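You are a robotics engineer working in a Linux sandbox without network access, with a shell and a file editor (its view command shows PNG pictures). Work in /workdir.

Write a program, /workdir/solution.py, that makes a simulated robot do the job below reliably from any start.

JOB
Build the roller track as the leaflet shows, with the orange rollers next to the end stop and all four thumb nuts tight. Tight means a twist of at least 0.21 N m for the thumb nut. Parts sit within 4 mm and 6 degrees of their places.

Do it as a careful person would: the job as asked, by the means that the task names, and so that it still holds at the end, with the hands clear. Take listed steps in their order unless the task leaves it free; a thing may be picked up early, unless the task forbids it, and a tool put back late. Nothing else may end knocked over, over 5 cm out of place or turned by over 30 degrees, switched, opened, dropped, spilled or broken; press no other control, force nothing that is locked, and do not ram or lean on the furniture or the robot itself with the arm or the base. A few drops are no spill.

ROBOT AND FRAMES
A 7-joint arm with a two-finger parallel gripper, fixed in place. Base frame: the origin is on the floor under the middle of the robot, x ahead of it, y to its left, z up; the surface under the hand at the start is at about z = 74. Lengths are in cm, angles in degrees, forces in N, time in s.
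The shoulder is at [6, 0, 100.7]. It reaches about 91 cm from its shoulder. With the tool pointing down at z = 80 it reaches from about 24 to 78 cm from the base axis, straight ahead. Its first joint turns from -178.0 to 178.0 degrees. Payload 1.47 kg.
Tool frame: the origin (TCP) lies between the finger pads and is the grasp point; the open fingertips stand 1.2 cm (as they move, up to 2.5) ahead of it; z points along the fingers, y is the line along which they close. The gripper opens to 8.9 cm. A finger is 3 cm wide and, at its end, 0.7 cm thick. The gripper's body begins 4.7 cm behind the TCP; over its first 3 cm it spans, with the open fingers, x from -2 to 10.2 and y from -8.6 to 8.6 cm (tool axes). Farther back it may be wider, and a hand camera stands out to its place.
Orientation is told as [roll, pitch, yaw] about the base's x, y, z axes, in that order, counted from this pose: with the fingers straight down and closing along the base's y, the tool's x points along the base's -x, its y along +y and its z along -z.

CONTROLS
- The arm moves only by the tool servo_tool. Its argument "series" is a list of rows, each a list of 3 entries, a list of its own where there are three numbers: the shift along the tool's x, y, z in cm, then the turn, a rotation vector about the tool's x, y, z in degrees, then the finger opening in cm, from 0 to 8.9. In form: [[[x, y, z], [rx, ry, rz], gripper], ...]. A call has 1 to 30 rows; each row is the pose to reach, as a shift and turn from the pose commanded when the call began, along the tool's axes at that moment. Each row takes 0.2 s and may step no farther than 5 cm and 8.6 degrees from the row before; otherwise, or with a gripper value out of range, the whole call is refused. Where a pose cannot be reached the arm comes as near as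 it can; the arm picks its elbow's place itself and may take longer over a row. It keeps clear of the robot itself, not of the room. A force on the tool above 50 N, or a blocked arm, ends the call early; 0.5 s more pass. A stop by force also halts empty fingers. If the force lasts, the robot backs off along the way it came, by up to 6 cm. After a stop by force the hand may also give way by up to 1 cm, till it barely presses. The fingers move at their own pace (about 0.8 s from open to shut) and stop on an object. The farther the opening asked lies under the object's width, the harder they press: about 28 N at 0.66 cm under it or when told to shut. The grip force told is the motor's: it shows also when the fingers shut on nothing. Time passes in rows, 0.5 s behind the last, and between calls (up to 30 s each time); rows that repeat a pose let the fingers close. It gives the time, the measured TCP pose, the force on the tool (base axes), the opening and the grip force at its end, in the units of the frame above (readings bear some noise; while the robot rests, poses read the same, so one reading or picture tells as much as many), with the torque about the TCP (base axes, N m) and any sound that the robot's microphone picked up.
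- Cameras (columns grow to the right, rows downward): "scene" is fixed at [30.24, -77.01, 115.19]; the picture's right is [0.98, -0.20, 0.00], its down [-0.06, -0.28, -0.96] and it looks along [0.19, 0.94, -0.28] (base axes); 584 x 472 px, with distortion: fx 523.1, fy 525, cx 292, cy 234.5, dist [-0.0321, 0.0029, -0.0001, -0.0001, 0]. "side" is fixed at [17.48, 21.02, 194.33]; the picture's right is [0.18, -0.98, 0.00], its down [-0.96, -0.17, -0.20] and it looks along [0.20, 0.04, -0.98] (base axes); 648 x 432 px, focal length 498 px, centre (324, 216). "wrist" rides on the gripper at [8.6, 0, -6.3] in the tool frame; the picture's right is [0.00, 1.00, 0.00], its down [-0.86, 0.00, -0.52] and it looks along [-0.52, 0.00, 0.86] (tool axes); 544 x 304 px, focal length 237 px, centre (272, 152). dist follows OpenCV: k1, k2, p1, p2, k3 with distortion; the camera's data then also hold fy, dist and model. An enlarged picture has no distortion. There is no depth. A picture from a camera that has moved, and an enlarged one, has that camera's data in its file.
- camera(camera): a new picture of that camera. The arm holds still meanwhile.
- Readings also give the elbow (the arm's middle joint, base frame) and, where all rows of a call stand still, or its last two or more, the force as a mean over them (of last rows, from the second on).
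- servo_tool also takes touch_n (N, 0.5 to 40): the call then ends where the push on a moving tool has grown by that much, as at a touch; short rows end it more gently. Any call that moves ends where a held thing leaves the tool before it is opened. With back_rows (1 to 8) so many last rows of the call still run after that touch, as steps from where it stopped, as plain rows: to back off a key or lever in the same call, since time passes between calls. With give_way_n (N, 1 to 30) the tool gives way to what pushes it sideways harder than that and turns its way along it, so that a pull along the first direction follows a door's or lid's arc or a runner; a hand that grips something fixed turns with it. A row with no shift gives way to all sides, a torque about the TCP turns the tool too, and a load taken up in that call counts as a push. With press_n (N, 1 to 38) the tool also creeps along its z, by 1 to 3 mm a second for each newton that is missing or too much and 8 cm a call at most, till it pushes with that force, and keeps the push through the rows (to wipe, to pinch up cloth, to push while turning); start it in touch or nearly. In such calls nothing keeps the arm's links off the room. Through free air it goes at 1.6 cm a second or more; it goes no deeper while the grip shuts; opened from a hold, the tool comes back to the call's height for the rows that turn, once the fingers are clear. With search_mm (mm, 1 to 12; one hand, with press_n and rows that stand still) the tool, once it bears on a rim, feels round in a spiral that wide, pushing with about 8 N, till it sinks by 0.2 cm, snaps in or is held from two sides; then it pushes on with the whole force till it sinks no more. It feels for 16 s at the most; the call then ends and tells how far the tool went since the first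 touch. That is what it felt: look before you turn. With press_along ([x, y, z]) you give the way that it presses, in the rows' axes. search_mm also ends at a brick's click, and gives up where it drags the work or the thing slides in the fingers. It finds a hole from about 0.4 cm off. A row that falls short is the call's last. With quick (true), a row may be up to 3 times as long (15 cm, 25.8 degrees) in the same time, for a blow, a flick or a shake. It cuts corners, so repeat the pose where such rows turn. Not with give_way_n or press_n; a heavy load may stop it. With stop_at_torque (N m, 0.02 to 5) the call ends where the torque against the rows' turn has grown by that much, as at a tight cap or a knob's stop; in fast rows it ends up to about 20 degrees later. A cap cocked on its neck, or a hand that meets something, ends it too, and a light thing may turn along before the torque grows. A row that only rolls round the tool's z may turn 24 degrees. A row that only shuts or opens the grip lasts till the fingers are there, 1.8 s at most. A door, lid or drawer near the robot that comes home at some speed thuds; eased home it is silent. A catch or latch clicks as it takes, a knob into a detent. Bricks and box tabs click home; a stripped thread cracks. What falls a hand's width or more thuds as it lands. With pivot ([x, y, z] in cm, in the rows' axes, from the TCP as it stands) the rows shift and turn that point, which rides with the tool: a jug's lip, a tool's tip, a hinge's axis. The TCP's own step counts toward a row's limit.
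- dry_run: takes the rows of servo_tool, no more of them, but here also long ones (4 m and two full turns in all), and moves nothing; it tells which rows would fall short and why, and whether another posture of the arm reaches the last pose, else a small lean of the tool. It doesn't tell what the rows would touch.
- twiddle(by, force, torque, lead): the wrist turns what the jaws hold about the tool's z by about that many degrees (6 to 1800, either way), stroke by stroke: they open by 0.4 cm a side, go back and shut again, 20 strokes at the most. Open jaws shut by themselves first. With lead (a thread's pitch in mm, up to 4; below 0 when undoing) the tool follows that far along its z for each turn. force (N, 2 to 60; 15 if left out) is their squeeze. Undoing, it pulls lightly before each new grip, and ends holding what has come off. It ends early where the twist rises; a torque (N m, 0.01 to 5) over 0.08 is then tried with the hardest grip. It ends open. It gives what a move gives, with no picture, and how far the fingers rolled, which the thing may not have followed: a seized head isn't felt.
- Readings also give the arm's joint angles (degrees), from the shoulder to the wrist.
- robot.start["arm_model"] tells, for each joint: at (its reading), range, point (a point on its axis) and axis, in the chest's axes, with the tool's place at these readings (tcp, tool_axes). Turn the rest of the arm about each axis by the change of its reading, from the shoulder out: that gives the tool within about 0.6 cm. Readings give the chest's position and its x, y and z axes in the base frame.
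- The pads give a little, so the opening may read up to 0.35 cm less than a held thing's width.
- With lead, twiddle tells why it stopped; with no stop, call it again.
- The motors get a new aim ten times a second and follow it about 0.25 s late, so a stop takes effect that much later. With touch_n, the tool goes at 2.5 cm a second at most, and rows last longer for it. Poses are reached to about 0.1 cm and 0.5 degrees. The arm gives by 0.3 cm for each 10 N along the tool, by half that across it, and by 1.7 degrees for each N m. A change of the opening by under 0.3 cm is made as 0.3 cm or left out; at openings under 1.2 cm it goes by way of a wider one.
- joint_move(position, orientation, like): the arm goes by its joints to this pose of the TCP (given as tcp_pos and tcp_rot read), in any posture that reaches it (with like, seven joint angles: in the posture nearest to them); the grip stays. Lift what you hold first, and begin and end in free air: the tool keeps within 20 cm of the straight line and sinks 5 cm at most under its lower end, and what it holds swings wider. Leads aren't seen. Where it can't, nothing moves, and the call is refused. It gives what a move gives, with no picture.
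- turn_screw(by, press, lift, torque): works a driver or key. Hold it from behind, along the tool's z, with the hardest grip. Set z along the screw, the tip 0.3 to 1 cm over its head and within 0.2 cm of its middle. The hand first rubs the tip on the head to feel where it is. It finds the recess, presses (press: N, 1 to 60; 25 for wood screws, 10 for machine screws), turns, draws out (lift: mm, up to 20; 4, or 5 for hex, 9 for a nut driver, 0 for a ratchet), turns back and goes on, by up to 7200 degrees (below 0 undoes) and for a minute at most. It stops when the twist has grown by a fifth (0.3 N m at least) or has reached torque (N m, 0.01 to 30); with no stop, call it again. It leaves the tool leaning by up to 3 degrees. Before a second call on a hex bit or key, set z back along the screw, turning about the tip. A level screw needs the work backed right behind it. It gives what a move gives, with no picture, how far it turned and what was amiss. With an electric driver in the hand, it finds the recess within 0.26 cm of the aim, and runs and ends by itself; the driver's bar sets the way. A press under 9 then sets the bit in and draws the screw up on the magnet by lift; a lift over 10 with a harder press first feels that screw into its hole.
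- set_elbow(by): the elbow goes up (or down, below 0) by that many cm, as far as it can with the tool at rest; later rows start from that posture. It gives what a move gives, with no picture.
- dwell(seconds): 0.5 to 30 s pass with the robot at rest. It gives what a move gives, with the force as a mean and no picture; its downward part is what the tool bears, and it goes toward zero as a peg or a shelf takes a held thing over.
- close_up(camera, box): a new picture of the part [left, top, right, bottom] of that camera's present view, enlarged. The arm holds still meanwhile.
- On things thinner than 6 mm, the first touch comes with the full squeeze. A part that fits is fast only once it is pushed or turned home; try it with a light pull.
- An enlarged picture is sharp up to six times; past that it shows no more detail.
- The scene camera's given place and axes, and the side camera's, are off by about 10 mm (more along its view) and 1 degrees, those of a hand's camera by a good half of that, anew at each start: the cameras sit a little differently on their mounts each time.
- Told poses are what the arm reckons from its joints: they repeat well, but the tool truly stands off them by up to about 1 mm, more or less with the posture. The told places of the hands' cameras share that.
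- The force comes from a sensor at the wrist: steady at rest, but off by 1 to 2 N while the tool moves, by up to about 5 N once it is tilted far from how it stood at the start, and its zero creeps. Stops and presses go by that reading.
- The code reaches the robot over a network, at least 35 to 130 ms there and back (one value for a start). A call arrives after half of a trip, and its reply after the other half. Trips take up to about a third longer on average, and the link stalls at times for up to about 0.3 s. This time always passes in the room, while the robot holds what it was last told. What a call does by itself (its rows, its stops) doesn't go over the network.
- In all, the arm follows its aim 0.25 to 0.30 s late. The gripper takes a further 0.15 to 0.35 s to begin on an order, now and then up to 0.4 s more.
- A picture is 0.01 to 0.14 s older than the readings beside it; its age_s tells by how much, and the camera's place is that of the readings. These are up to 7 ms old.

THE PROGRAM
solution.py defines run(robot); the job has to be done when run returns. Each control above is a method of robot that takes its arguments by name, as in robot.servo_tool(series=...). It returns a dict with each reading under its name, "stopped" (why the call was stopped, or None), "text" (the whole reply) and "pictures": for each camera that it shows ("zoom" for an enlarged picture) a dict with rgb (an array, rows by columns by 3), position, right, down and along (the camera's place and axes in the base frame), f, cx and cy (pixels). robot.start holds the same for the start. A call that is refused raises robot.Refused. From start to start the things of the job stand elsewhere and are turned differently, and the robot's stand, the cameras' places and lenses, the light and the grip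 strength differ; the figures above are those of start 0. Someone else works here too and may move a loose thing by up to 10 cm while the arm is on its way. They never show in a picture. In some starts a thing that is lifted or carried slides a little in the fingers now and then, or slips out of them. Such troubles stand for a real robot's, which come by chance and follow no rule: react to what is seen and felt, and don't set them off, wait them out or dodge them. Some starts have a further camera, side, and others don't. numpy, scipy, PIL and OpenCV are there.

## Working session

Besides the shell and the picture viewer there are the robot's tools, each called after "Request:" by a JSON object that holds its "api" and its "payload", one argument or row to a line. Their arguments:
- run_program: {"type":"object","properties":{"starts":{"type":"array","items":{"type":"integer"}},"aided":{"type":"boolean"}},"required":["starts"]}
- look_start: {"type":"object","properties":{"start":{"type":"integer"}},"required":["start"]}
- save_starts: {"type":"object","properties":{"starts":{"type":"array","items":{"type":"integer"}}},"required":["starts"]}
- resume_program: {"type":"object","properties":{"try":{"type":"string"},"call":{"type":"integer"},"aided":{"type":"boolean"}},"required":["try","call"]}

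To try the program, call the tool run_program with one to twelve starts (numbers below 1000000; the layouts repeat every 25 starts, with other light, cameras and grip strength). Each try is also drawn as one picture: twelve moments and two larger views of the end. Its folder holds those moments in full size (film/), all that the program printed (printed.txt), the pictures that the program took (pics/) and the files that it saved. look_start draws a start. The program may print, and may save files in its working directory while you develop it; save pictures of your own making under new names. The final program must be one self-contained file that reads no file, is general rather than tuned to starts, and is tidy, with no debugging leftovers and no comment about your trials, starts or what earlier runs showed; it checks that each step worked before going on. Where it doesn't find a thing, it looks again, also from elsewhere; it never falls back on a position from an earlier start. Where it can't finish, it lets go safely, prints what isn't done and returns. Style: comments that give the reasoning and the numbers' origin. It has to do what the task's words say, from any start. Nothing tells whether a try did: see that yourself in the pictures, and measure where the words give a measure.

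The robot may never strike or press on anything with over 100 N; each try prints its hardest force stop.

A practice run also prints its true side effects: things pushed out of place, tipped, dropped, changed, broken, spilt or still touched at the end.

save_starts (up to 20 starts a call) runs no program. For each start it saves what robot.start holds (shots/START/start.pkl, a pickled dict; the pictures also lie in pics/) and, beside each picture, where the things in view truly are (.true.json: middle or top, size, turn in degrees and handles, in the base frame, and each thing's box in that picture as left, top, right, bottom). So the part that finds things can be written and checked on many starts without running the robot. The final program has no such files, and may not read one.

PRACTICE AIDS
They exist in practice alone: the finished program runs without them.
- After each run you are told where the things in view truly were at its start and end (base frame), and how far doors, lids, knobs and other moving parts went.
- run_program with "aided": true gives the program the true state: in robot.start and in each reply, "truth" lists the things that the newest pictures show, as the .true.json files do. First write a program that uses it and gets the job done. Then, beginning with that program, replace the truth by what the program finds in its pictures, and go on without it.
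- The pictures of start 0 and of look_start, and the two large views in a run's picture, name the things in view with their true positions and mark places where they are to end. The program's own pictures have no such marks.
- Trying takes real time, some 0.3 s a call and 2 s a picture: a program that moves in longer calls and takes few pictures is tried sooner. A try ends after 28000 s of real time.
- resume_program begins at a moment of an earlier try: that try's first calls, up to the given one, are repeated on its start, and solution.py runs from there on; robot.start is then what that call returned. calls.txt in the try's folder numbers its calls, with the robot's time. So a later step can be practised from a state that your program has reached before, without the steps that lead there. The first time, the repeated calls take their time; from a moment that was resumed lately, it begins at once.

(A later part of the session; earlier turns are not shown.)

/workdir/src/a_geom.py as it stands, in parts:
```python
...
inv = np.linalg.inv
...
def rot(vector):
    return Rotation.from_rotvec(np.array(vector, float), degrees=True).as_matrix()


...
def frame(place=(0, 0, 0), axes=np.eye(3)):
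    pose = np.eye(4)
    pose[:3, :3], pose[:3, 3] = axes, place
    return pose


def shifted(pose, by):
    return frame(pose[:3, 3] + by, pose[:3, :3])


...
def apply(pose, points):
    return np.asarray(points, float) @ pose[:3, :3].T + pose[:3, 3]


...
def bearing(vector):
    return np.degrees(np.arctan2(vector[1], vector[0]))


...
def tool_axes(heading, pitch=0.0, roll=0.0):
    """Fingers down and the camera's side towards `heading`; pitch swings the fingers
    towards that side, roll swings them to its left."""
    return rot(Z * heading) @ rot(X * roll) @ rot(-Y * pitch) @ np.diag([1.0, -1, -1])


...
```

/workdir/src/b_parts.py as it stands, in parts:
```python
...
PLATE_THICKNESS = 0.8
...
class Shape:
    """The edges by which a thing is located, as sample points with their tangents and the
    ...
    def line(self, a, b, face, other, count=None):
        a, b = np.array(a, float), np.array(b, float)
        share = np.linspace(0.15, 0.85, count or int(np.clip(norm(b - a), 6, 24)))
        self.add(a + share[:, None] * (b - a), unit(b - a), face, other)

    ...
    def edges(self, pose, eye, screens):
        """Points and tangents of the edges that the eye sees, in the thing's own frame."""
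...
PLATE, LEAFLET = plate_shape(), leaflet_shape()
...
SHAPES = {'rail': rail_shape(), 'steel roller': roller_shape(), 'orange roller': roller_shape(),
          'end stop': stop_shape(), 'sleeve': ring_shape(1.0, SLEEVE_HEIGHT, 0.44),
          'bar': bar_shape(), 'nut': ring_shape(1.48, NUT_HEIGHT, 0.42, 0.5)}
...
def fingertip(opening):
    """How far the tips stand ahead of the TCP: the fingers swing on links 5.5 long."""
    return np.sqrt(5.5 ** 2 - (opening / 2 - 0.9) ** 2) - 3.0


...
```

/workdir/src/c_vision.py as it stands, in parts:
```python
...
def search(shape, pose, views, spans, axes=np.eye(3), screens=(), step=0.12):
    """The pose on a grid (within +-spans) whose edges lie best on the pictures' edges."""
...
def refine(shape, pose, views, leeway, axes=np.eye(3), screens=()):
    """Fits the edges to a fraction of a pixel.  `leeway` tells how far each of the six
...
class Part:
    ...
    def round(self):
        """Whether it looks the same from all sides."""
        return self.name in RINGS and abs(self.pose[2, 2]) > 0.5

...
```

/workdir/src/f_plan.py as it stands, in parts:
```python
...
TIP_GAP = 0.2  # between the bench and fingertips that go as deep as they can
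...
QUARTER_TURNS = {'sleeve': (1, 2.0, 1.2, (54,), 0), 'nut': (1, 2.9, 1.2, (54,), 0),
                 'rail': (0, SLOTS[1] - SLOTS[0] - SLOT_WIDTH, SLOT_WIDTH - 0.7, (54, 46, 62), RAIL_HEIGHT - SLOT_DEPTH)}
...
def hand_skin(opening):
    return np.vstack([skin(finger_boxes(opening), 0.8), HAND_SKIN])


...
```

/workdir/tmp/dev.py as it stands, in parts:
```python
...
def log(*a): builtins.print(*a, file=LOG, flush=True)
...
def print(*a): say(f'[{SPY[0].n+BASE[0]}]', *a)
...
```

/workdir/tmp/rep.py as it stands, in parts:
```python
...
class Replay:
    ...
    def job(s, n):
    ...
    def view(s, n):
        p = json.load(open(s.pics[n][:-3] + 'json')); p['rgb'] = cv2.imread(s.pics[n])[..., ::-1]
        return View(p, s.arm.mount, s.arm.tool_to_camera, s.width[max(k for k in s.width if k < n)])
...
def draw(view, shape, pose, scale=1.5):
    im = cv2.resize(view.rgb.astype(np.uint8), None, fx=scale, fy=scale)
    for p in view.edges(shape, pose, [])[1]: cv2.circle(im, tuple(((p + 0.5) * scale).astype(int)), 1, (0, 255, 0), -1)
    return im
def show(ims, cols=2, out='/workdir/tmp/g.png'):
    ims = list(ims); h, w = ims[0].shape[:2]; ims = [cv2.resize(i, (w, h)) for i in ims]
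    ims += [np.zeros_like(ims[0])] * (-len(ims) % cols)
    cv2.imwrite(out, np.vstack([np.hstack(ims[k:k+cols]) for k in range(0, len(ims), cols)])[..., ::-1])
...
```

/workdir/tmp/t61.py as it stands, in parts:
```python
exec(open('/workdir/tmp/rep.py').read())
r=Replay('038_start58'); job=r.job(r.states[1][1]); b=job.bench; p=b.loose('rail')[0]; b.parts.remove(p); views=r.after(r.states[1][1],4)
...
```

```bash
cd /workdir && sed -n '1,400p' runs/044_start100/log.txt | grep -n -v "^MEASURE\|close" | awk 'NR>40' | cut -c1-260 | sed -n 1,90p; echo; grep -n "LEAFLET\|leaflet" runs/04[34]_*/log.txt runs/03[78]_*/log.txt | cut -c1-170
```

```text
42:INSPECT rail [ 0.03 -0.01  0.08] [-0.01 -0.32  0.01] q0.92 TRUE[-0.08  0.01 -0.  ] yaw47.0 tilt0
43:  #84 t152 set_e 0 {'by': 30} p[-29.38  -5.03   2.87] F[-0.4, -0.8, 0.0] M[0.26, -0.26, -0.07] w1.99 g28.0 J[88, 29, -22, 114, 17, 40, 8] out of reach, approached as far as the arm can: row 1
44:  #85 t157 servo 23  p[-0.06  6.38 14.34] F[-0.4, 0.2, 0.5] M[-0.02, -0.05, -0.02] w2.65 g0.1 J[65, 38, -40, 85, 26, 66, 66] heard: thud
45:SAY [85] ['heard: thud']
46:  #86 t159 dwell 0 {'seconds': 1} p[-0.04  6.38 14.3 ] F[-0.5, 0.0, 0.1] M[0.0, -0.07, 0.0] w2.65 g0.2 J[65, 38, -40, 85, 26, 66, 66] 
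47:SAY DROP rail 0.73 [-0.04  6.38 12.4 ]
48:SAY [86] Trouble: dropped
49:  #87 t161 servo 4  p[-0.04  6.38 14.3 ] F[-0.5, -0.1, 0.0] M[0.02, -0.06, -0.01] w3.24 g0.1 J[65, 38, -40, 85, 26, 66, 66] 
50:  #88 t163 servo 7  p[ 0.02  6.3  18.34] F[-0.2, 0.0, -0.1] M[0.0, -0.02, 0.01] w3.24 g0.1 J[65, 36, -40, 81, 24, 71, 67] 
51:  #90 t164 set_e 0 {'by': 30} p[-0.01  6.3  18.33] F[-0.2, -0.3, 0.2] M[0.05, -0.03, 0.0] w3.24 g0.1 J[42, 30, -8, 82, 4, 68, 78] out of reach, approached as far as the arm can: row 1
52:  #91 t170 servo 26  p[ 0.03  4.43 27.12] F[-0.2, 0.3, -0.2] M[-0.03, -0.01, -0.01] w3.24 g0.0 J[38, 3, -4, 116, 11, 30, -19] 
53:  #96 t174 servo 10  p[-0.    4.47 26.94] F[-0.4, -0.1, -0.3] M[0.03, -0.05, 0.0] w3.24 g0.0 J[38, 4, -4, 116, 11, 30, -19] 
55:  #101 t180 servo 20  p[36.02 -0.23 34.14] F[-0.1, 0.0, 0.3] M[-0.02, 0.01, 0.0] w0.7 g0.1 J[7, 32, -14, 63, 33, 67, -56] 
56:  #106 t185 servo 20  p[-0.    0.05 34.24] F[-0.2, 0.0, 0.2] M[-0.02, 0.0, -0.01] w0.7 g0.0 J[32, -8, 1, 117, 9, 41, -17] 
57:  #111 t190 servo 20  p[-35.96  -0.08  34.34] F[-0.4, -0.2, 0.2] M[0.02, -0.03, 0.0] w0.7 g0.0 J[46, 4, 31, 102, -24, 49, 42] 
58:  #116 t192 set_e 0 {'by': 30} p[-35.96  -0.08  34.34] F[-0.5, 0.0, 0.3] M[-0.01, -0.03, -0.02] w0.7 g0.0 J[46, 4, 31, 102, -24, 49, 42] out of reach, approached as far as the arm can: row 1
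59:  #117 t193 set_e 0 {'by': 30} p[-35.96  -0.08  34.34] F[-0.5, -0.1, 0.3] M[0.0, -0.03, -0.01] w0.7 g0.1 J[46, 4, 31, 102, -24, 49, 42] out of reach, approached as far as the arm can: row 1
60:  #118 t196 servo 16  p[-31.91 -20.99  34.22] F[-0.1, 0.3, 0.5] M[-0.06, 0.04, -0.02] w0.7 g0.0 J[58, -38, 24, 138, -4, 52, 37] 
61:  #123 t201 servo 19  p[  0.01 -23.05  34.1 ] F[-0.5, 0.1, 0.4] M[-0.03, -0.02, -0.02] w0.7 g0.1 J[52, -59, -21, 149, -16, 57, -5] 
62:  #128 t206 servo 19  p[ 32.03 -20.96  34.02] F[-0.6, -0.2, 0.4] M[0.01, -0.03, -0.01] w0.7 g0.1 J[80, -35, -77, 108, -14, 58, -42] 
63:LEAFLET [-6.88 19.14 -0.8 ] [ 0.    0.   -6.88] 0.6494845360824743
64:  #133 t210 set_e 0 {'by': 30} p[ 32.04 -20.96  34.01] F[-0.3, 0.3, 0.5] M[-0.06, 0.01, -0.02] w0.7 g0.0 J[64, -10, -75, 108, 18, 59, -65] out of reach, approached as far as the arm can: row 1
65:  #134 t216 servo 21  p[-0.69  4.46 34.49] F[-0.2, -0.1, -0.2] M[0.03, -0.03, -0.01] w8.89 g0.0 J[56, 0, -20, 108, 1, 41, -1] 
66:  #136 t221 servo 23  p[-9.23 11.4  33.13] F[-0.3, -0.2, 0.3] M[0.03, -0.03, -0.01] w8.89 g0.0 J[52, 39, -19, 46, 17, 90, -68] 
67:  #138 t228 servo 30  p[ 9.76  8.42 33.11] F[-0.4, -0.1, 0.2] M[0.02, -0.05, 0.0] w8.89 g0.1 J[46, 41, -37, 47, 21, 90, 54] 
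68:  #139 t228 servo 1  p[ 9.76  8.41 33.12] F[-0.3, 0.0, 0.2] M[0.0, -0.03, 0.0] w8.89 g0.0 J[46, 41, -37, 47, 21, 90, 54] 
69:SAY FALLEN none cpu130 [(array([-2.79, -1.6 ,  0.97]), -34.0, 90)]
70:RECOGNISE 19 cpu32.8
71:==== rail [0.  8.5 1.8]
72:STATE 140
73:  #141 t260 set_e 0 {'by': 30} p[ 9.73  8.39 33.13] F[-0.4, -0.2, 0.5] M[0.04, -0.05, 0.0] w8.89 g0.0 J[42, 39, -26, 47, 13, 89, 56] out of reach, approached as far as the arm can: row 1
74:  #142 t261 set_e 0 {'by': 30} p[ 9.72  8.4  33.09] F[-0.6, -0.3, 0.5] M[0.04, -0.08, 0.01] w8.89 g0.0 J[42, 39, -26, 48, 13, 89, 56] out of reach, approached as far as the arm can: row 1
75:  #143 t268 servo 28  p[-44.06   1.95  26.44] F[-0.2, -0.3, 0.3] M[0.02, -0.04, -0.03] w3.2 g0.0 J[62, 25, 8, 84, 28, 58, -73] 
76:  #144 t270 servo 7  p[-44.04   7.36  26.42] F[-0.1, 0.1, 0.5] M[-0.04, -0.02, 0.0] w3.2 g0.0 J[62, 37, 6, 66, 27, 65, -72] 
77:RECOGNISE 19 cpu11.3
78:PLAN rail at [-48.     7.71   1.  ] p5 tip[ 0.2   0.   -0.46] r0/0 sw-37/-81 o3.2 cpu0.1
79:  #149 t288 servo 28  p[-48.04   7.25   7.02] F[0.0, -0.6, 0.2] M[0.1, 0.01, 0.0] w3.2 g0.1 J[84, 62, -14, 48, 10, 67, 34] 
81:  #151 t290 servo 4  p[-48.02   7.37   6.55] F[-0.5, -0.2, 0.2] M[0.03, -0.07, -0.01] w3.2 g0.0 J[84, 63, -14, 47, 10, 67, 34] 
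82:  #152 t292 servo 12 {'touch_n': 5} p[-48.05   7.71   3.02] F[-0.3, -0.5, -0.3] M[0.09, -0.04, 0.0] w3.2 g0.0 J[83, 67, -14, 46, 10, 64, 34] 
83:  #153 t294 servo 4  p[-48.06   7.72   3.03] F[-0.3, -0.4, 0.0] M[0.09, -0.04, 0.01] w1.99 g27.8 J[83, 67, -14, 46, 10, 64, 34] 
84:INSPECT rail [ 0.05 -0.02  0.02] [ 0.   -0.32 -0.03] q0.97 TRUE[-0.02  0.07 -0.06] yaw40.0 tilt0
85:  #155 t301 servo 30  p[-0.08  6.28 14.36] F[-0.4, -0.6, -1.9] M[0.08, -0.1, -0.01] w1.99 g28.2 J[68, 38, -40, 87, 21, 64, 70] 
86:  #156 t303 servo 6  p[-0.02  8.41 14.43] F[-0.2, -0.3, -2.0] M[0.04, -0.01, 0.0] w1.99 g27.7 J[65, 42, -39, 79, 22, 66, 70] 
87:TRACK  [-0.01  0.04  0.  ] [ 0.    0.   -0.01] q0.62 max0.04 cpu0.2
88:INSPECT rail [-0.01  0.   -0.02] [0.03 0.23 0.02] q0.98 TRUE[ 0.02  0.02 -0.02] yaw-45.0 tilt0
89:  #159 t305 servo 4  p[-0.01  8.45 14.19] F[-0.2, -0.5, -1.5] M[0.08, -0.02, 0.0] w1.99 g27.5 J[65, 42, -39, 79, 22, 66, 70] 
90:  #160 t312 servo 30 {'touch_n': 5} p[-0.04  8.5   8.3 ] F[-0.6, -0.2, -2.0] M[0.04, -0.09, 0.0] w1.99 g27.5 J[64, 46, -36, 83, 24, 59, 69] 
91:  #161 t317 servo 26 {'touch_n': 5} p[-0.03  8.52  3.86] F[0.3, -0.8, -0.6] M[0.21, 0.18, 0.03] w1.99 g28.5 J[63, 49, -34, 84, 25, 54, 69] stopped in row 25: the force on the tool changed by as much as was asked
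92:INSPECT rail [ 0. -0. -0.] [0.05 0.06 0.14] q0.92 TRUE[-0.03  0.03 -0.06] yaw-45.0 tilt0
93:LOWER h0.03 [-0.01  0.02]
94:  #163 t319 servo 4  p[-0.11  8.44  3.86] F[-0.4, -0.2, 0.2] M[0.04, -0.05, 0.01] w2.57 g0.2 J[63, 49, -34, 84, 25, 54, 69] 
95:  #164 t322 servo 7  p[-0.45  8.45  7.81] F[-0.2, -0.6, 0.0] M[0.11, -0.03, -0.01] w2.57 g0.1 J[64, 46, -36, 83, 23, 58, 70] 
97:==== rail [ 0.  -8.5  1.8]
98:STATE 165
99:  #166 t323 set_e 0 {'by': 30} p[-0.41  8.46  7.82] F[-0.3, -0.4, 0.2] M[0.06, -0.04, 0.0] w2.57 g0.1 J[48, 40, -13, 84, 4, 56, 81] out of reach, approached as far as the arm can: row 1
100:  #167 t329 servo 27  p[-1.95 -5.52 26.35] F[-0.6, -0.1, 0.1] M[0.01, -0.08, -0.03] w3.16 g0.1 J[57, -16, -23, 136, 11, 30, -31] 
101:RECOGNISE 19 cpu13.0
102:PLAN rail at [-2.72 -1.58  1.  ] p-0 tip[0.   0.07 0.  ] r-90/-90 sw-72/-22 o4.8 cpu0.3
103:ERRAND rail (np.float64(0.0), np.float64(0.0), array([-2.72, -1.58,  1.  ]), array([-30. ,  -5. ,   0.2])) cpu4.1
104:  #172 t353 servo 26  p[-2.74 -1.6   7.4 ] F[-0.5, -0.2, 0.0] M[0.03, -0.08, -0.01] w4.76 g0.1 J[47, 23, -10, 113, 6, 45, 67] 
106:  #174 t355 servo 4  p[-2.75 -1.6   7.  ] F[-0.5, -0.4, 0.3] M[0.07, -0.07, -0.01] w4.76 g0.1 J[47, 23, -10, 113, 6, 44, 67] 
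107:  #175 t358 servo 12 {'touch_n': 5} p[-2.67 -1.57  3.44] F[-0.6, -0.4, -0.1] M[0.06, -0.09, 0.0] w4.76 g0.0 J[47, 27, -10, 114, 7, 40, 67] 
108:  #176 t360 servo 4  p[-2.67 -1.57  3.46] F[-0.8, -0.5, 0.3] M[0.1, -0.08, 0.02] w3.59 g27.7 J[47, 27, -10, 114, 7, 40, 67] 
109:INSPECT rail [-0.   -0.01  0.01] [ 0.   -0.   -0.12] q0.97 TRUE[-0.12  0.11 -0.08] yaw-34.0 tilt90
110:  #178 t366 servo 27  p[-29.97  -5.01   5.12] F[-0.4, -0.4, -1.7] M[0.06, -0.07, 0.0] w3.59 g27.8 J[61, 25, 6, 113, -4, 42, 25] 
111:  #179 t370 servo 15 {'touch_n': 4} p[-30.    -4.86   2.68] F[-0.3, -0.6, -1.1] M[0.12, -0.13, -0.02] w3.59 g27.8 J[62, 28, 6, 114, -5, 39, 26] stopped in row 15: the force on the tool changed by as much as was asked
112:  #180 t372 servo 4  p[-30.02  -4.95   2.65] F[-0.4, -0.6, -0.2] M[0.09, -0.05, -0.01] w4.17 g0.0 J[62, 28, 6, 114, -5, 38, 26] 
113:  #181 t374 servo 7  p[-30.06  -4.98   6.6 ] F[-0.7, 0.1, 0.1] M[0.0, -0.1, -0.01] w4.17 g0.1 J[61, 23, 7, 113, -4, 44, 25] 
114:  #182 t380 servo 27  p[-25.85  -4.84  25.67] F[0.0, -0.3, 0.2] M[0.03, -0.02, -0.02] w3.16 g0.0 J[43, 5, 8, 110, 34, 66, -98] 
115:RECOGNISE 19 cpu12.6
116:ERRAND rail (np.float64(0.0), np.float64(1.0), array([-29.92,  -5.06,   0.2 ]), array([-29.92,  -5.06,   1.5 ])) cpu3.3
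117:  #187 t400 servo 15  p[-23.85  -4.55   5.54] F[0.2, 6.6, 21.8] M[-2.15, -0.74, 0.23] w3.82 g0.2 J[38, 29, 5, 116, 60, 59, -136] 
118:  #188 t402 servo 4  p[-23.94  -4.35   5.53] F[-0.1, 13.8, 40.1] M[-4.12, -1.34, 0.42] w3.82 g0.1 J[38, 29, 6, 116, 61, 58, -137] 
119:SAY [188] Trouble: the arm fell short
120:  #189 t403 servo 4  p[-23.93  -4.32   5.54] F[1.0, 13.7, 39.6] M[-4.07, -1.29, 0.49] w4.45 g0.1 J[38, 29, 6, 116, 62, 58, -137] 
121:  #190 t405 servo 7  p[-21.64  -5.55   6.22] F[-12.3, 17.6, 14.6] M[-1.92, -0.9, -0.59] w4.45 g0.2 J[34, 28, 5, 118, 62, 62, -141] 
122:  #191 t407 servo 5  p[-19.11  -4.51   7.34] F[-0.2, -0.1, 0.2] M[-0.02, -0.04, -0.03] w4.45 g0.1 J[32, 28, 4, 115, 59, 65, -140] 
123:SAY [191] Trouble: the arm fell short
124:  #192 t409 servo 4  p[-19.11  -4.51   7.33] F[-0.2, -0.1, 0.1] M[-0.01, -0.02, -0.02] w5.03 g0.2 J[32, 28, 4, 115, 59, 65, -140] 
125:  #193 t411 servo 7  p[-15.88  -4.58   9.67] F[-0.5, -0.5, 0.0] M[0.04, -0.04, -0.08] w5.03 g0.1 J[30, 26, 2, 113, 56, 70, -138] 
126:==== rail [ 0.  -8.5  1.8]
127:STATE 193
128:  #194 t415 servo 15  p[-25.9   -5.07  25.54] F[-0.3, -0.4, 0.6] M[0.02, -0.08, -0.05] w3.16 g0.0 J[42, 4, 9, 110, 34, 65, -98] 
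129:RECOGNISE 19 cpu13.0
130:PLAN rail at [-29.9   -5.09   0.2 ] p0 tip[ 0.   -0.07  0.  ] r90/90 sw-22/-22 o4.8 cpu0.4
131:ERRAND rail (np.float64(0.0), np.float64(0.0), array([-29.9 ,  -5.09,   0.2 ]), array([-30. ,  -5. ,   0.2])) cpu3.7
132:  #199 t438 servo 27  p[-29.88  -5.08   6.61] F[0.0, -0.2, 0.3] M[0.04, 0.01, -0.01] w4.76 g0.0 J[60, 23, 8, 113, -5, 44, 26] 
134:  #201 t440 servo 4  p[-29.91  -5.06   6.15] F[-0.3, -0.1, 0.3] M[0.03, -0.04, -0.01] w4.76 g0.0 J[60, 24, 8, 113, -5, 43, 26] 
135:  #202 t443 servo 12 {'touch_n': 5} p[-29.97  -5.06   2.65] F[-0.3, -0.4, -0.2] M[0.08, -0.05, -0.01] w4.76 g0.0 J[59, 28, 8, 114, -6, 38, 26] 
136:  #203 t445 servo 4  p[-29.98  -5.06   2.66] F[-0.1, -0.3, 0.3] M[0.1, -0.12, -0.04] w3.59 g27.7 J[60, 28, 8, 114, -6, 38, 26] 

runs/043_start100/log.txt:27:LEAFLET [-6.85 19.09 -0.8 ] [ 0.    0.   -6.89] 0.6134020618556701
runs/043_start100/log.txt:63:LEAFLET [-6.86 19.08 -0.8 ] [ 0.    0.   -6.91] 0.6717948717948717
runs/043_start100/log.txt:122:LEAFLET [-6.91 19.07 -0.8 ] [ 0.    0.   -6.67] 0.6717948717948717
runs/043_start101/log.txt:21:LEAFLET [ 0.31 17.11 -0.8 ] [ 0.    0.   -8.78] 0.8105263157894737
runs/043_start101/log.txt:52:LEAFLET [ 0.32 17.1  -0.8 ] [ 0.    0.   -8.77] 0.8157894736842105
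runs/043_start101/log.txt:99:LEAFLET [ 0.38 17.09 -0.8 ] [ 0.   0.  -8.8] 0.7936507936507936
runs/043_start101/log.txt:163:LEAFLET [ 0.32 17.08 -0.8 ] [ 0.    0.   -8.78] 0.8157894736842105
runs/043_start101/log.txt:184:LEAFLET [ 0.34 17.09 -0.8 ] [ 0.   0.  -8.8] 0.8201058201058201
runs/043_start101/log.txt:205:LEAFLET [ 0.34 17.08 -0.8 ] [ 0.    0.   -8.79] 0.8157894736842105
runs/043_start101/log.txt:226:LEAFLET [ 0.36 17.07 -0.8 ] [ 0.    0.   -8.77] 0.8148148148148148
runs/043_start103/log.txt:19:LEAFLET [-4.09 21.11 -0.8 ] [ 0.    0.   -1.37] 0.8205128205128205
runs/043_start103/log.txt:49:LEAFLET [-4.07 21.1  -0.8 ] [ 0.    0.   -1.37] 0.8051282051282052
runs/043_start103/log.txt:132:LEAFLET [-3.6 21.1 -0.8] [ 0.    0.   -1.43] 0.7333333333333333
runs/043_start104/log.txt:21:LEAFLET [-2.97 19.46 -0.8 ] [ 0.    0.   -3.98] 0.7015706806282722
runs/043_start104/log.txt:50:LEAFLET [-2.61 19.43 -0.8 ] [ 0.    0.   -4.01] 0.743455497382199
runs/043_start104/log.txt:147:LEAFLET [-2.63 19.45 -0.8 ] [ 0.    0.   -4.02] 0.7225130890052356
runs/043_start104/log.txt:168:LEAFLET [-2.62 19.43 -0.8 ] [ 0.    0.   -4.03] 0.743455497382199
runs/043_start104/log.txt:186:LEAFLET [-2.61 19.44 -0.8 ] [ 0.    0.   -4.02] 0.743455497382199
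runs/043_start104/log.txt:207:LEAFLET [-2.62 19.43 -0.8 ] [ 0.    0.   -4.01] 0.7643979057591623
runs/043_start104/log.txt:226:LEAFLET [-2.6  19.44 -0.8 ] [ 0.    0.   -4.02] 0.8219895287958116
runs/043_start108/log.txt:22:LEAFLET [ 2.62 17.33 -0.8 ] [ 0.    0.   -0.37] 0.8031088082901554
runs/043_start108/log.txt:49:LEAFLET [ 2.56 17.34 -0.8 ] [ 0.    0.   -0.44] 0.6580310880829016
runs/043_start108/log.txt:106:LEAFLET [ 2.58 17.35 -0.8 ] [ 0.    0.   -0.33] 0.7447916666666666
runs/043_start111/log.txt:24:LEAFLET [ 0.46 16.02 -0.8 ] [0.   0.   2.93] 0.7958115183246073
runs/043_start111/log.txt:55:LEAFLET [ 0.02 16.   -0.8 ] [0.   0.   3.02] 0.6979166666666666
runs/043_start111/log.txt:115:LEAFLET [ 0.45 17.51 -0.8 ] [ 0.    0.   -0.44] 0.8
runs/044_start100/log.txt:27:LEAFLET [-6.85 19.09 -0.8 ] [ 0.    0.   -6.88] 0.6683673469387755
runs/044_start100/log.txt:63:LEAFLET [-6.88 19.14 -0.8 ] [ 0.    0.   -6.88] 0.6494845360824743
runs/044_start100/log.txt:189:LEAFLET [-6.9 19.1 -0.8] [ 0.   0.  -6.7] 0.6512820512820513
runs/044_start100/log.txt:217:LEAFLET [-6.87 19.08 -0.8 ] [ 0.    0.   -6.81] 0.7346938775510204
runs/044_start100/log.txt:247:LEAFLET [-6.92 19.09 -0.8 ] [ 0.    0.   -6.71] 0.6391752577319587
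runs/044_start101/log.txt:21:LEAFLET [ 0.31 17.11 -0.8 ] [ 0.   0.  -8.8] 0.8031914893617021
runs/044_start101/log.txt:52:LEAFLET [ 0.34 17.08 -0.8 ] [ 0.    0.   -8.79] 0.8042328042328042
runs/044_start101/log.txt:142:LEAFLET [ 0.38 17.08 -0.8 ] [ 0.   0.  -8.8] 0.8263157894736842
runs/044_start101/log.txt:187:LEAFLET [ 0.32 17.1  -0.8 ] [ 0.    0.   -8.83] 0.7958115183246073
runs/044_start101/log.txt:223:LEAFLET [ 0.34 17.09 -0.8 ] [ 0.   0.  -8.8] 0.8157894736842105
runs/044_start101/log.txt:259:LEAFLET [ 0.34 17.08 -0.8 ] [ 0.    0.   -8.77] 0.8105263157894737
runs/044_start101/log.txt:293:LEAFLET [ 0.34 17.07 -0.8 ] [ 0.    0.   -8.78] 0.8105263157894737
runs/044_start102/log.txt:21:LEAFLET [ 3.23 19.1  -0.8 ] [ 0.    0.   -7.62] 0.7643979057591623
runs/044_start102/log.txt:50:LEAFLET [ 3.25 19.08 -0.8 ] [ 0.    0.   -7.59] 0.743455497382199
runs/044_start102/log.txt:83:LEAFLET [ 3.21 19.09 -0.8 ] [ 0.    0.   -7.58] 0.734375
runs/044_start102/log.txt:157:LEAFLET [ 3.28 19.08 -0.8 ] [ 0.    0.   -7.62] 0.7486910994764397
runs/044_start104/log.txt:21:LEAFLET [-2.92 19.46 -0.8 ] [ 0.    0.   -3.99] 0.7068062827225131
runs/044_start104/log.txt:49:LEAFLET [-2.94 19.45 -0.8 ] [ 0.    0.   -3.97] 0.6963350785340314
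runs/044_start104/log.txt:113:LEAFLET [-2.94 19.46 -0.8 ] [ 0.    0.   -3.98] 0.7068062827225131
runs/044_start106/log.txt:21:SAY [61] Trouble: the leaflet is not to be seen
runs/044_start106/log.txt:34:LEAFLET [-9.17 16.6  -0.8 ] [ 0.    0.   -9.19] 0.32663316582914576
runs/044_start106/log.txt:63:LEAFLET [-9.68 16.65 -0.8 ] [ 0.    0.   -9.19] 0.592964824120603
runs/044_start106/log.txt:121:LEAFLET [-9.16 16.57 -0.8 ] [ 0.    0.   -9.18] 0.425
runs/044_start110/log.txt:22:LEAFLET [ 6.16 18.96 -0.8 ] [0.   0.   0.41] 0.6157894736842106
runs/044_start110/log.txt:53:LEAFLET [ 5.89 19.2  -0.8 ] [ 0.    0.   -0.49] 0.8219895287958116
runs/044_start110/log.txt:117:LEAFLET [ 6.11 18.91 -0.8 ] [0.  0.  0.4] 0.5368421052631579
runs/037_start27/log.txt:21:LEAFLET [ 3.2  19.04 -0.8 ] [ 0.    0.   -7.57] 0.5989583333333334
runs/037_start28/log.txt:19:LEAFLET [-3.95 21.07 -0.8 ] [ 0.    0.   -1.39] 0.5602094240837696
runs/037_start31/log.txt:23:LEAFLET [-9.59 16.73 -0.8 ] [ 0.   0.  -9.2] 0.6871794871794872
runs/037_start36/log.txt:24:LEAFLET [ 0.5  16.05 -0.8 ] [0.   0.   2.92] 0.8031088082901554
runs/037_start50/log.txt:24:LEAFLET [-6.92 19.16 -0.8 ] [ 0.    0.   -6.91] 0.6649214659685864
runs/037_start51/log.txt:21:LEAFLET [ 0.75 17.05 -0.8 ] [ 0.    0.   -8.96] 0.6839378238341969
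runs/037_start51/log.txt:73:LEAFLET [ 0.3  17.17 -0.8 ] [ 0.    0.   -8.83] 0.6269430051813472
runs/037_start51/log.txt:312:LEAFLET [ 0.81 17.07 -0.8 ] [ 0.    0.   -9.14] 0.7164948453608248
runs/037_start57/log.txt:27:LEAFLET [-9.38 17.5  -0.8 ] [ 0.    0.   -5.61] 0.673469387755102
runs/037_start60/log.txt:22:LEAFLET [ 6.09 18.97 -0.8 ] [ 0.    0.   -1.54] 0.44041450777202074
runs/038_start52/log.txt:21:LEAFLET [ 3.24 19.08 -0.8 ] [ 0.    0.   -7.58] 0.7789473684210526
runs/038_start53/log.txt:19:LEAFLET [-4.11 21.12 -0.8 ] [ 0.    0.   -1.37] 0.8324607329842932
runs/038_start53/log.txt:392:LEAFLET [-4.12 21.14 -0.8 ] [ 0.   0.  -1.4] 0.806282722513089
runs/038_start54/log.txt:21:LEAFLET [-2.96 19.42 -0.8 ] [ 0.    0.   -3.93] 0.8186528497409327
runs/038_start54/log.txt:160:LEAFLET [-2.95 19.4  -0.8 ] [ 0.    0.   -3.97] 0.7525773195876289
runs/038_start54/log.txt:175:LEAFLET [-2.97 19.42 -0.8 ] [ 0.    0.   -3.97] 0.8144329896907216
runs/038_start54/log.txt:192:LEAFLET [-2.97 19.4  -0.8 ] [ 0.    0.   -3.95] 0.8195876288659794
runs/038_start54/log.txt:209:LEAFLET [-2.96 19.42 -0.8 ] [ 0.    0.   -3.98] 0.711340206185567
runs/038_start54/log.txt:227:LEAFLET [-2.94 19.38 -0.8 ] [ 0.    0.   -3.98] 0.7835051546391752
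runs/038_start55/log.txt:22:LEAFLET [ 2.56 20.92 -0.8 ] [0.   0.   2.08] 0.7135678391959799
runs/038_start56/log.txt:21:LEAFLET [-9.65 16.64 -0.8 ] [ 0.    0.   -9.16] 0.62
runs/038_start58/log.txt:22:LEAFLET [ 2.82 17.3  -0.8 ] [ 0.    0.   -0.35] 0.7025641025641025
runs/038_start59/log.txt:22:LEAFLET [ 3.88 18.63 -0.8 ] [ 0.    0.   -2.83] 0.453125
runs/038_start59/log.txt:55:LEAFLET [ 4.04 18.83 -0.8 ] [ 0.    0.   -3.61] 0.7253886010362695
runs/038_start61/log.txt:26:LEAFLET [ 0.5  16.06 -0.8 ] [0.   0.   2.91] 0.7731958762886598
runs/038_start75/log.txt:25:LEAFLET [-7.03 19.17 -0.8 ] [ 0.    0.   -6.85] 0.8041237113402062
runs/038_start75/log.txt:281:LEAFLET [-6.98 19.17 -0.8 ] [ 0.    0.   -6.77] 0.7680412371134021
runs/038_start76/log.txt:21:LEAFLET [ 0.89 17.01 -0.8 ] [ 0.   0.  -8.9] 0.7150259067357513
```

```bash
cd /workdir && cat tmp/lib.py | head -30; cat > tmp/t60.py <<'E'
exec(open('/workdir/tmp/rep.py').read())
r=Replay('044_start106'); job=r.job(r.states[0][1]); b=job.bench
ks=sorted(r.pics); print(ks[:70])
ks=[k for k in ks if k<=61][-24:]
V=[r.view(k) for k in ks]
pose, axes = b.site @ frame((0, 19, -PLATE_THICKNESS)), b.site[:3, :3]
p = search(LEAFLET, pose, V, (14, 8, 0, 0, 0, 16), axes, step=0.4)
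print(inv(b.site)@p)
p2,q=refine(LEAFLET, p, V, (1, 1, 0, 0, 0, 1)); print((inv(b.site)@p2)[:3,3],q)
print((inv(b.site)@b.leaflet)[:3,3])
ims=[draw(v,LEAFLET,p2,1.0) for v in V if len(v.edges(LEAFLET,p2,[])[0])>3]
print(len(ims)); show(ims[:8],2)
E
python3 tmp/t60.py
```

```text
import pickle,sys,time,glob,json,os
sys.path.insert(0,'/workdir/tmp'); from show import grid
for f in sorted(glob.glob('/workdir/src/[a-y]_*.py')): exec(open(f).read())
np.set_printoptions(suppress=True,precision=2,linewidth=170)
def unpack(d):
    v=View.__new__(View); v.__dict__.update(d); v.rgb=v.rgb.astype(np.float32); return v
NAMES={'slotted side rail':'rail','guide bar':'bar','steel roller':'steel roller','brake roller':'orange roller','spacer sleeve':'sleeve','end stop':'end stop','thumb nut':'nut'}
class Fake:
    def __init__(s,i): s.start=pickle.load(open(f'/workdir/shots/{i}/start.pkl','rb'))
def survey(i):
    f=sorted(glob.glob(f'/workdir/runs/*_start{i}/survey.pkl'))[-1]
    s=pickle.load(open(f,'rb')); s['views']=[unpack(d) for d in s['views']]; return s
[4, 6, 7, 9, 10, 12, 13, 15, 16, 18, 19, 21, 22, 24, 25, 27, 28, 32, 33, 34, 35, 37, 38, 39, 40, 42, 43, 44, 45, 47, 48, 49, 50, 52, 53, 54, 55, 58, 59, 60, 61, 67, 68, 69, 70, 73, 74, 75, 76, 78, 79, 80, 81, 83, 84, 85, 86, 88, 89, 90, 91, 94, 95, 96, 97, 101, 102, 103, 104, 106]
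[[ 0.99  0.15  0.   -9.2 ]
 [-0.15  0.99  0.   16.6 ]
 [ 0.    0.    1.   -0.8 ]
 [ 0.    0.    0.    1.  ]]
[-9.32 16.62 -0.8 ] 0.2864321608040201
[-9.17 16.6  -0.8 ]
4
```

View /workdir/tmp/g.png

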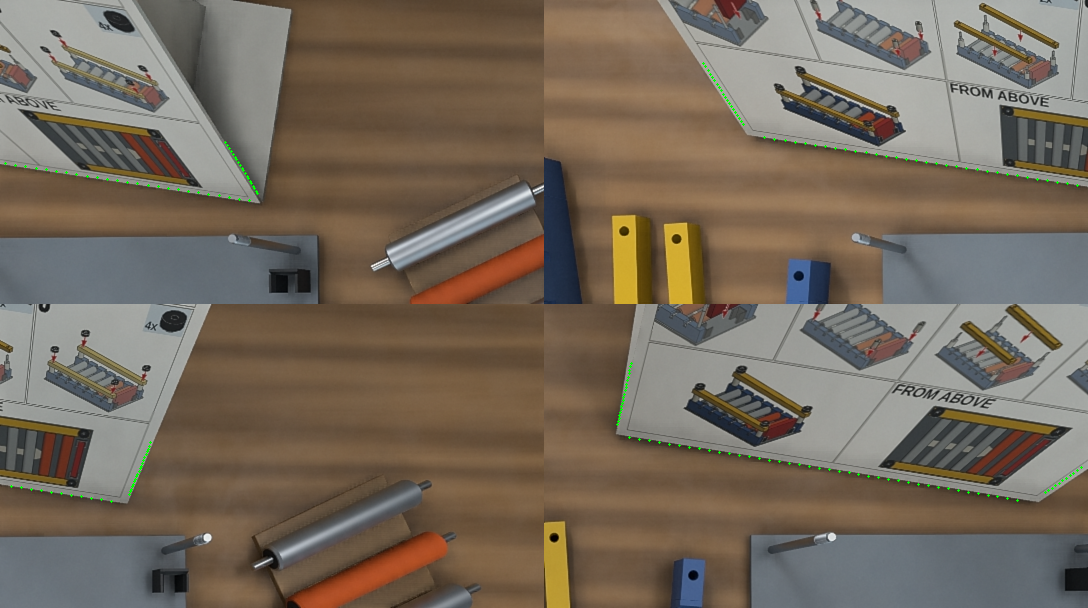

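```bash
cd /workdir && cat > tmp/t61.py <<'E'
exec(open('/workdir/tmp/rep.py').read())
def shape_of(w,lean,z):
    L=rot(-X*lean)
    shape, face = Shape((21, 0, 0), (0, 0, 0)), L @ -Y
    shape.line(-28 * X+z*Z, 28 * X+z*Z, face, face, count=40)
    for end in (w * X+z*Z, -w * X+z*Z):
        shape.line(end, end + L @ Z * 9, face, face, count=20)
    return shape
D=[]
for run in ['044_start106','037_start60','038_start59','037_start28','044_start110','038_start56','038_start53','037_start27']:
    r=Replay(run); job=r.job(r.states[0][1]); b=job.bench
    n=[int(l.split()[0][1:]) for k,l in enumerate(r.log) if l.startswith('  #') and any(x.startswith('LEAFLET') or 'leaflet is not' in x for x in r.log[k+1:k+2])][0]
    ks=[k for k in sorted(r.pics) if k<=n+4][-24:]
    V=[r.view(k) for k in ks]
    pose, axes = b.site @ frame((0, 19, -PLATE_THICKNESS)), b.site[:3, :3]
    p = search(LEAFLET, pose, V, (14, 8, 0, 0, 0, 16), axes, step=0.4)
    V=[v for v in V if len(v.edges(LEAFLET,p,[])[0])>3]
    D.append((p,V))
for w,lean,z in [(21,30,0),(21.2,30,0),(21.35,30,0),(21.5,30,0),(21.2,30,0.2),(21.2,30,0.4),(21.2,25,0.2),(21.2,35,0.2),(21,30,0.3),(21.35,30,0.3)]:
    S=shape_of(w,lean,z)
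    print(w,lean,z,np.array([refine(S,search(S,p,V,(0.6,0.6,0,0,0,1),p[:3,:3],step=0.15),V,(1,1,0,0,0,1))[1] for p,V in D]), np.array([refine(S,p,V,(1,1,0,0,0,1))[1] for p,V in D]))
print('null',np.array([refine(S,shifted(p,p[:3,:3]@[3,-2,0]),V,(1,1,0,0,0,1))[1] for p,V in D]))
E
python3 tmp/t61.py
```

```text
21 30 0 [0.46 0.8  0.8  0.57 0.77 0.6  0.83 0.53] [0.29 0.44 0.45 0.56 0.62 0.62 0.83 0.6 ]
21.2 30 0 [0.37 0.7  0.7  0.6  0.7  0.51 0.8  0.62] [0.42 0.53 0.56 0.57 0.44 0.51 0.8  0.55]
21.35 30 0 [0.38 0.82 0.69 0.73 0.69 0.66 0.85 0.57] [0.38 0.47 0.52 0.73 0.51 0.65 0.85 0.57]
21.5 30 0 [0.45 0.73 0.73 0.63 0.7  0.55 0.75 0.57] [0.44 0.74 0.45 0.58 0.53 0.49 0.75 0.57]
21.2 30 0.2 [0.63 0.8  0.81 0.76 0.82 0.72 0.85 0.83] [0.65 0.5  0.8  0.76 0.82 0.72 0.85 0.83]
21.2 30 0.4 [0.71 0.77 0.73 0.68 0.69 0.83 0.75 0.73] [0.63 0.74 0.73 0.68 0.76 0.83 0.75 0.73]
21.2 25 0.2 [0.46 0.74 0.73 0.66 0.69 0.69 0.74 0.72] [0.48 0.75 0.6  0.66 0.73 0.68 0.73 0.72]
21.2 35 0.2 [0.39 0.73 0.72 0.65 0.72 0.69 0.74 0.7 ] [0.39 0.41 0.45 0.63 0.7  0.59 0.75 0.71]
21 30 0.3 [0.65 0.79 0.79 0.74 0.86 0.73 0.81 0.81] [0.66 0.48 0.79 0.65 0.79 0.77 0.81 0.81]
21.35 30 0.3 [0.57 0.71 0.71 0.65 0.69 0.69 0.79 0.71] [0.62 0.75 0.5  0.65 0.75 0.69 0.79 0.7 ]
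null [0.15 0.25 0.24 0.17 0.15 0.21 0.17 0.13]
```

```bash
cd /workdir && cat > tmp/t62.py <<'E'
exec(open('/workdir/tmp/lib.py').read())
axis,width,play,_,floor=QUARTER_TURNS['rail']
shut=hand_skin(width); half=SHAPES['rail'].half
for pitch in range(46,70,2):
    for roll in (90,-90):
        start=frame((0,0,1.0),rot(X*roll))
        before, after = (tool_axes(bearing(start[:3, axis]) - 90, angle) for angle in (pitch, pitch - 90))
        turn = after @ before.T; axes = turn @ start[:3, :3]
        if axes[2,2]<0.5: continue
        heights = abs(np.array([start[2, :3], axes[2]])) @ half + [0, 0.5]
        rises = TIP_GAP + np.array([0, floor]) - heights - [(shut @ tool[2]).min() for tool in (before, after)]
        tool=frame(start[:3, 3] + np.linalg.solve([Z, turn[2], before[:, 1]], [*rises, 0]), before)
        t=inv(start)@tool; tip=fingertip(width)
        print(pitch,t[:3,3],'tip corners in rail frame',apply(t,[[-1.6,0,tip],[1.6,0,tip]])[:,1:].round(2).tolist(),'lowest',[shut[(shut@a[2]).argmin()].round(1).tolist() for a in (before,after)])
E
python3 tmp/t62.py; grep -n "ERRAND\|SAY" runs/044_start101/log.txt | cut -c1-200
```

```text
46 [-0.   -2.03  4.22] tip corners in rail frame [[0.8, 3.6], [-1.5, 1.37]] lowest [[-1.6, -2.6, 2.4], [11.8, -1.5, -5.8]]
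48 [-0.   -2.01  3.79] tip corners in rail frame [[0.8, 3.06], [-1.58, 0.92]] lowest [[-1.6, -2.6, 2.4], [11.8, -1.5, -5.8]]
50 [-0.   -1.98  3.34] tip corners in rail frame [[0.8, 2.52], [-1.65, 0.46]] lowest [[-1.6, -2.6, 2.4], [11.8, -1.5, -5.8]]
52 [-0.   -1.95  3.09] tip corners in rail frame [[0.8, 2.17], [-1.72, 0.2]] lowest [[-1.6, -2.6, 2.4], [1.6, -2.6, 2.4]]
54 [-0.   -1.92  3.1 ] tip corners in rail frame [[0.8, 2.08], [-1.79, 0.2]] lowest [[-1.6, -2.6, 2.4], [1.6, -2.6, 2.4]]
56 [-0.   -1.88  3.1 ] tip corners in rail frame [[0.8, 1.99], [-1.85, 0.2]] lowest [[-1.6, -2.6, 2.4], [1.6, -2.6, 2.4]]
58 [-0.   -1.84  3.1 ] tip corners in rail frame [[0.8, 1.9], [-1.91, 0.2]] lowest [[-1.6, -2.6, 2.4], [1.6, -2.6, 2.4]]
60 [-0.   -1.79  3.09] tip corners in rail frame [[0.8, 1.8], [-1.97, 0.2]] lowest [[-1.6, -2.6, 2.4], [1.6, -2.6, 2.4]]
62 [-0.   -1.75  3.09] tip corners in rail frame [[0.8, 1.7], [-2.03, 0.2]] lowest [[-1.6, -2.6, 2.4], [1.6, -2.6, 2.4]]
64 [-0.   -1.7   3.07] tip corners in rail frame [[0.8, 1.6], [-2.08, 0.2]] lowest [[-1.6, -2.6, 2.4], [1.6, -2.6, 2.4]]
66 [-0.   -1.64  3.06] tip corners in rail frame [[0.8, 1.5], [-2.12, 0.2]] lowest [[-1.6, -2.6, 2.4], [1.6, -2.6, 2.4]]
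68 [-0.   -1.69  3.04] tip corners in rail frame [[0.7, 1.4], [-2.27, 0.2]] lowest [[-6.0, -2.5, -8.2], [1.6, -2.6, 2.4]]
40:SAY DROP rail 0.37 [-13.85  -3.39  12.42]
41:SAY [78] Trouble: dropped
57:SAY FALLEN none cpu208 [(array([-29.22,  -4.63,   0.25]), -5.0, 90)]
91:ERRAND rail (np.float64(0.0), np.float64(0.0), array([-29.25,  -4.65,   0.2 ]), array([ 32. , -23. ,   0.2])) cpu3.7
105:ERRAND rail (np.float64(0.0), np.float64(1.0), array([ 31.99, -23.  ,   0.2 ]), array([ 31.99, -23.  ,   1.5 ])) cpu2.6
128:SAY DROP rail 0.33 [ 19.31 -17.24  12.47]
129:SAY [190] Trouble: dropped
148:SAY FALLEN none cpu142 [(array([ 27.82, -20.49,   0.25]), 97.0, 90)]
156:ERRAND rail (np.float64(0.0), np.float64(0.0), array([ 27.84, -20.52,   0.2 ]), array([ 26. , -23. ,   0.2])) cpu3.6
171:ERRAND rail (np.float64(0.0), np.float64(1.0), array([ 25.97, -22.96,   0.2 ]), array([ 25.97, -22.96,   1.5 ])) cpu2.5
177:SAY [262] Trouble: the rail is not in the fingers
193:SAY FALLEN none cpu103 [(array([ 26.02, -22.8 ,   0.25]), -90.0, 90)]
201:ERRAND rail (np.float64(0.0), np.float64(1.0), array([ 26.03, -22.83,   0.2 ]), array([ 26.03, -22.83,   1.5 ])) cpu2.2
208:SAY [316] Trouble: the rail is not in the fingers
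229:SAY FALLEN none cpu85 [(array([ 26.12, -22.7 ,   0.25]), -90.0, 90)]
237:ERRAND rail (np.float64(0.0), np.float64(1.0), array([ 26.11, -22.71,   0.2 ]), array([ 26.11, -22.71,   1.5 ])) cpu1.5
244:SAY [375] Trouble: the rail is not in the fingers
266:SAY FALLEN none cpu97 [(array([ 26.32, -22.6 ,   0.25]), -90.0, 90)]
274:ERRAND rail (np.float64(0.0), np.float64(1.0), array([ 26.31, -22.63,   0.2 ]), array([ 26.31, -22.63,   1.5 ])) cpu1.2
281:SAY [435] Trouble: the rail is not in the fingers
299:SAY FALLEN none cpu70 [(array([ 26.32, -22.6 ,   0.25]), -90.0, 90)]
307:ERRAND rail (np.float64(0.0), np.float64(1.0), array([ 26.33, -22.6 ,   0.2 ]), array([ 26.33, -22.6 ,   1.5 ])) cpu1.3
314:SAY [491] Trouble: the rail is not in the fingers
315:SAY FAILED Trouble('six tries at one step have failed')
```

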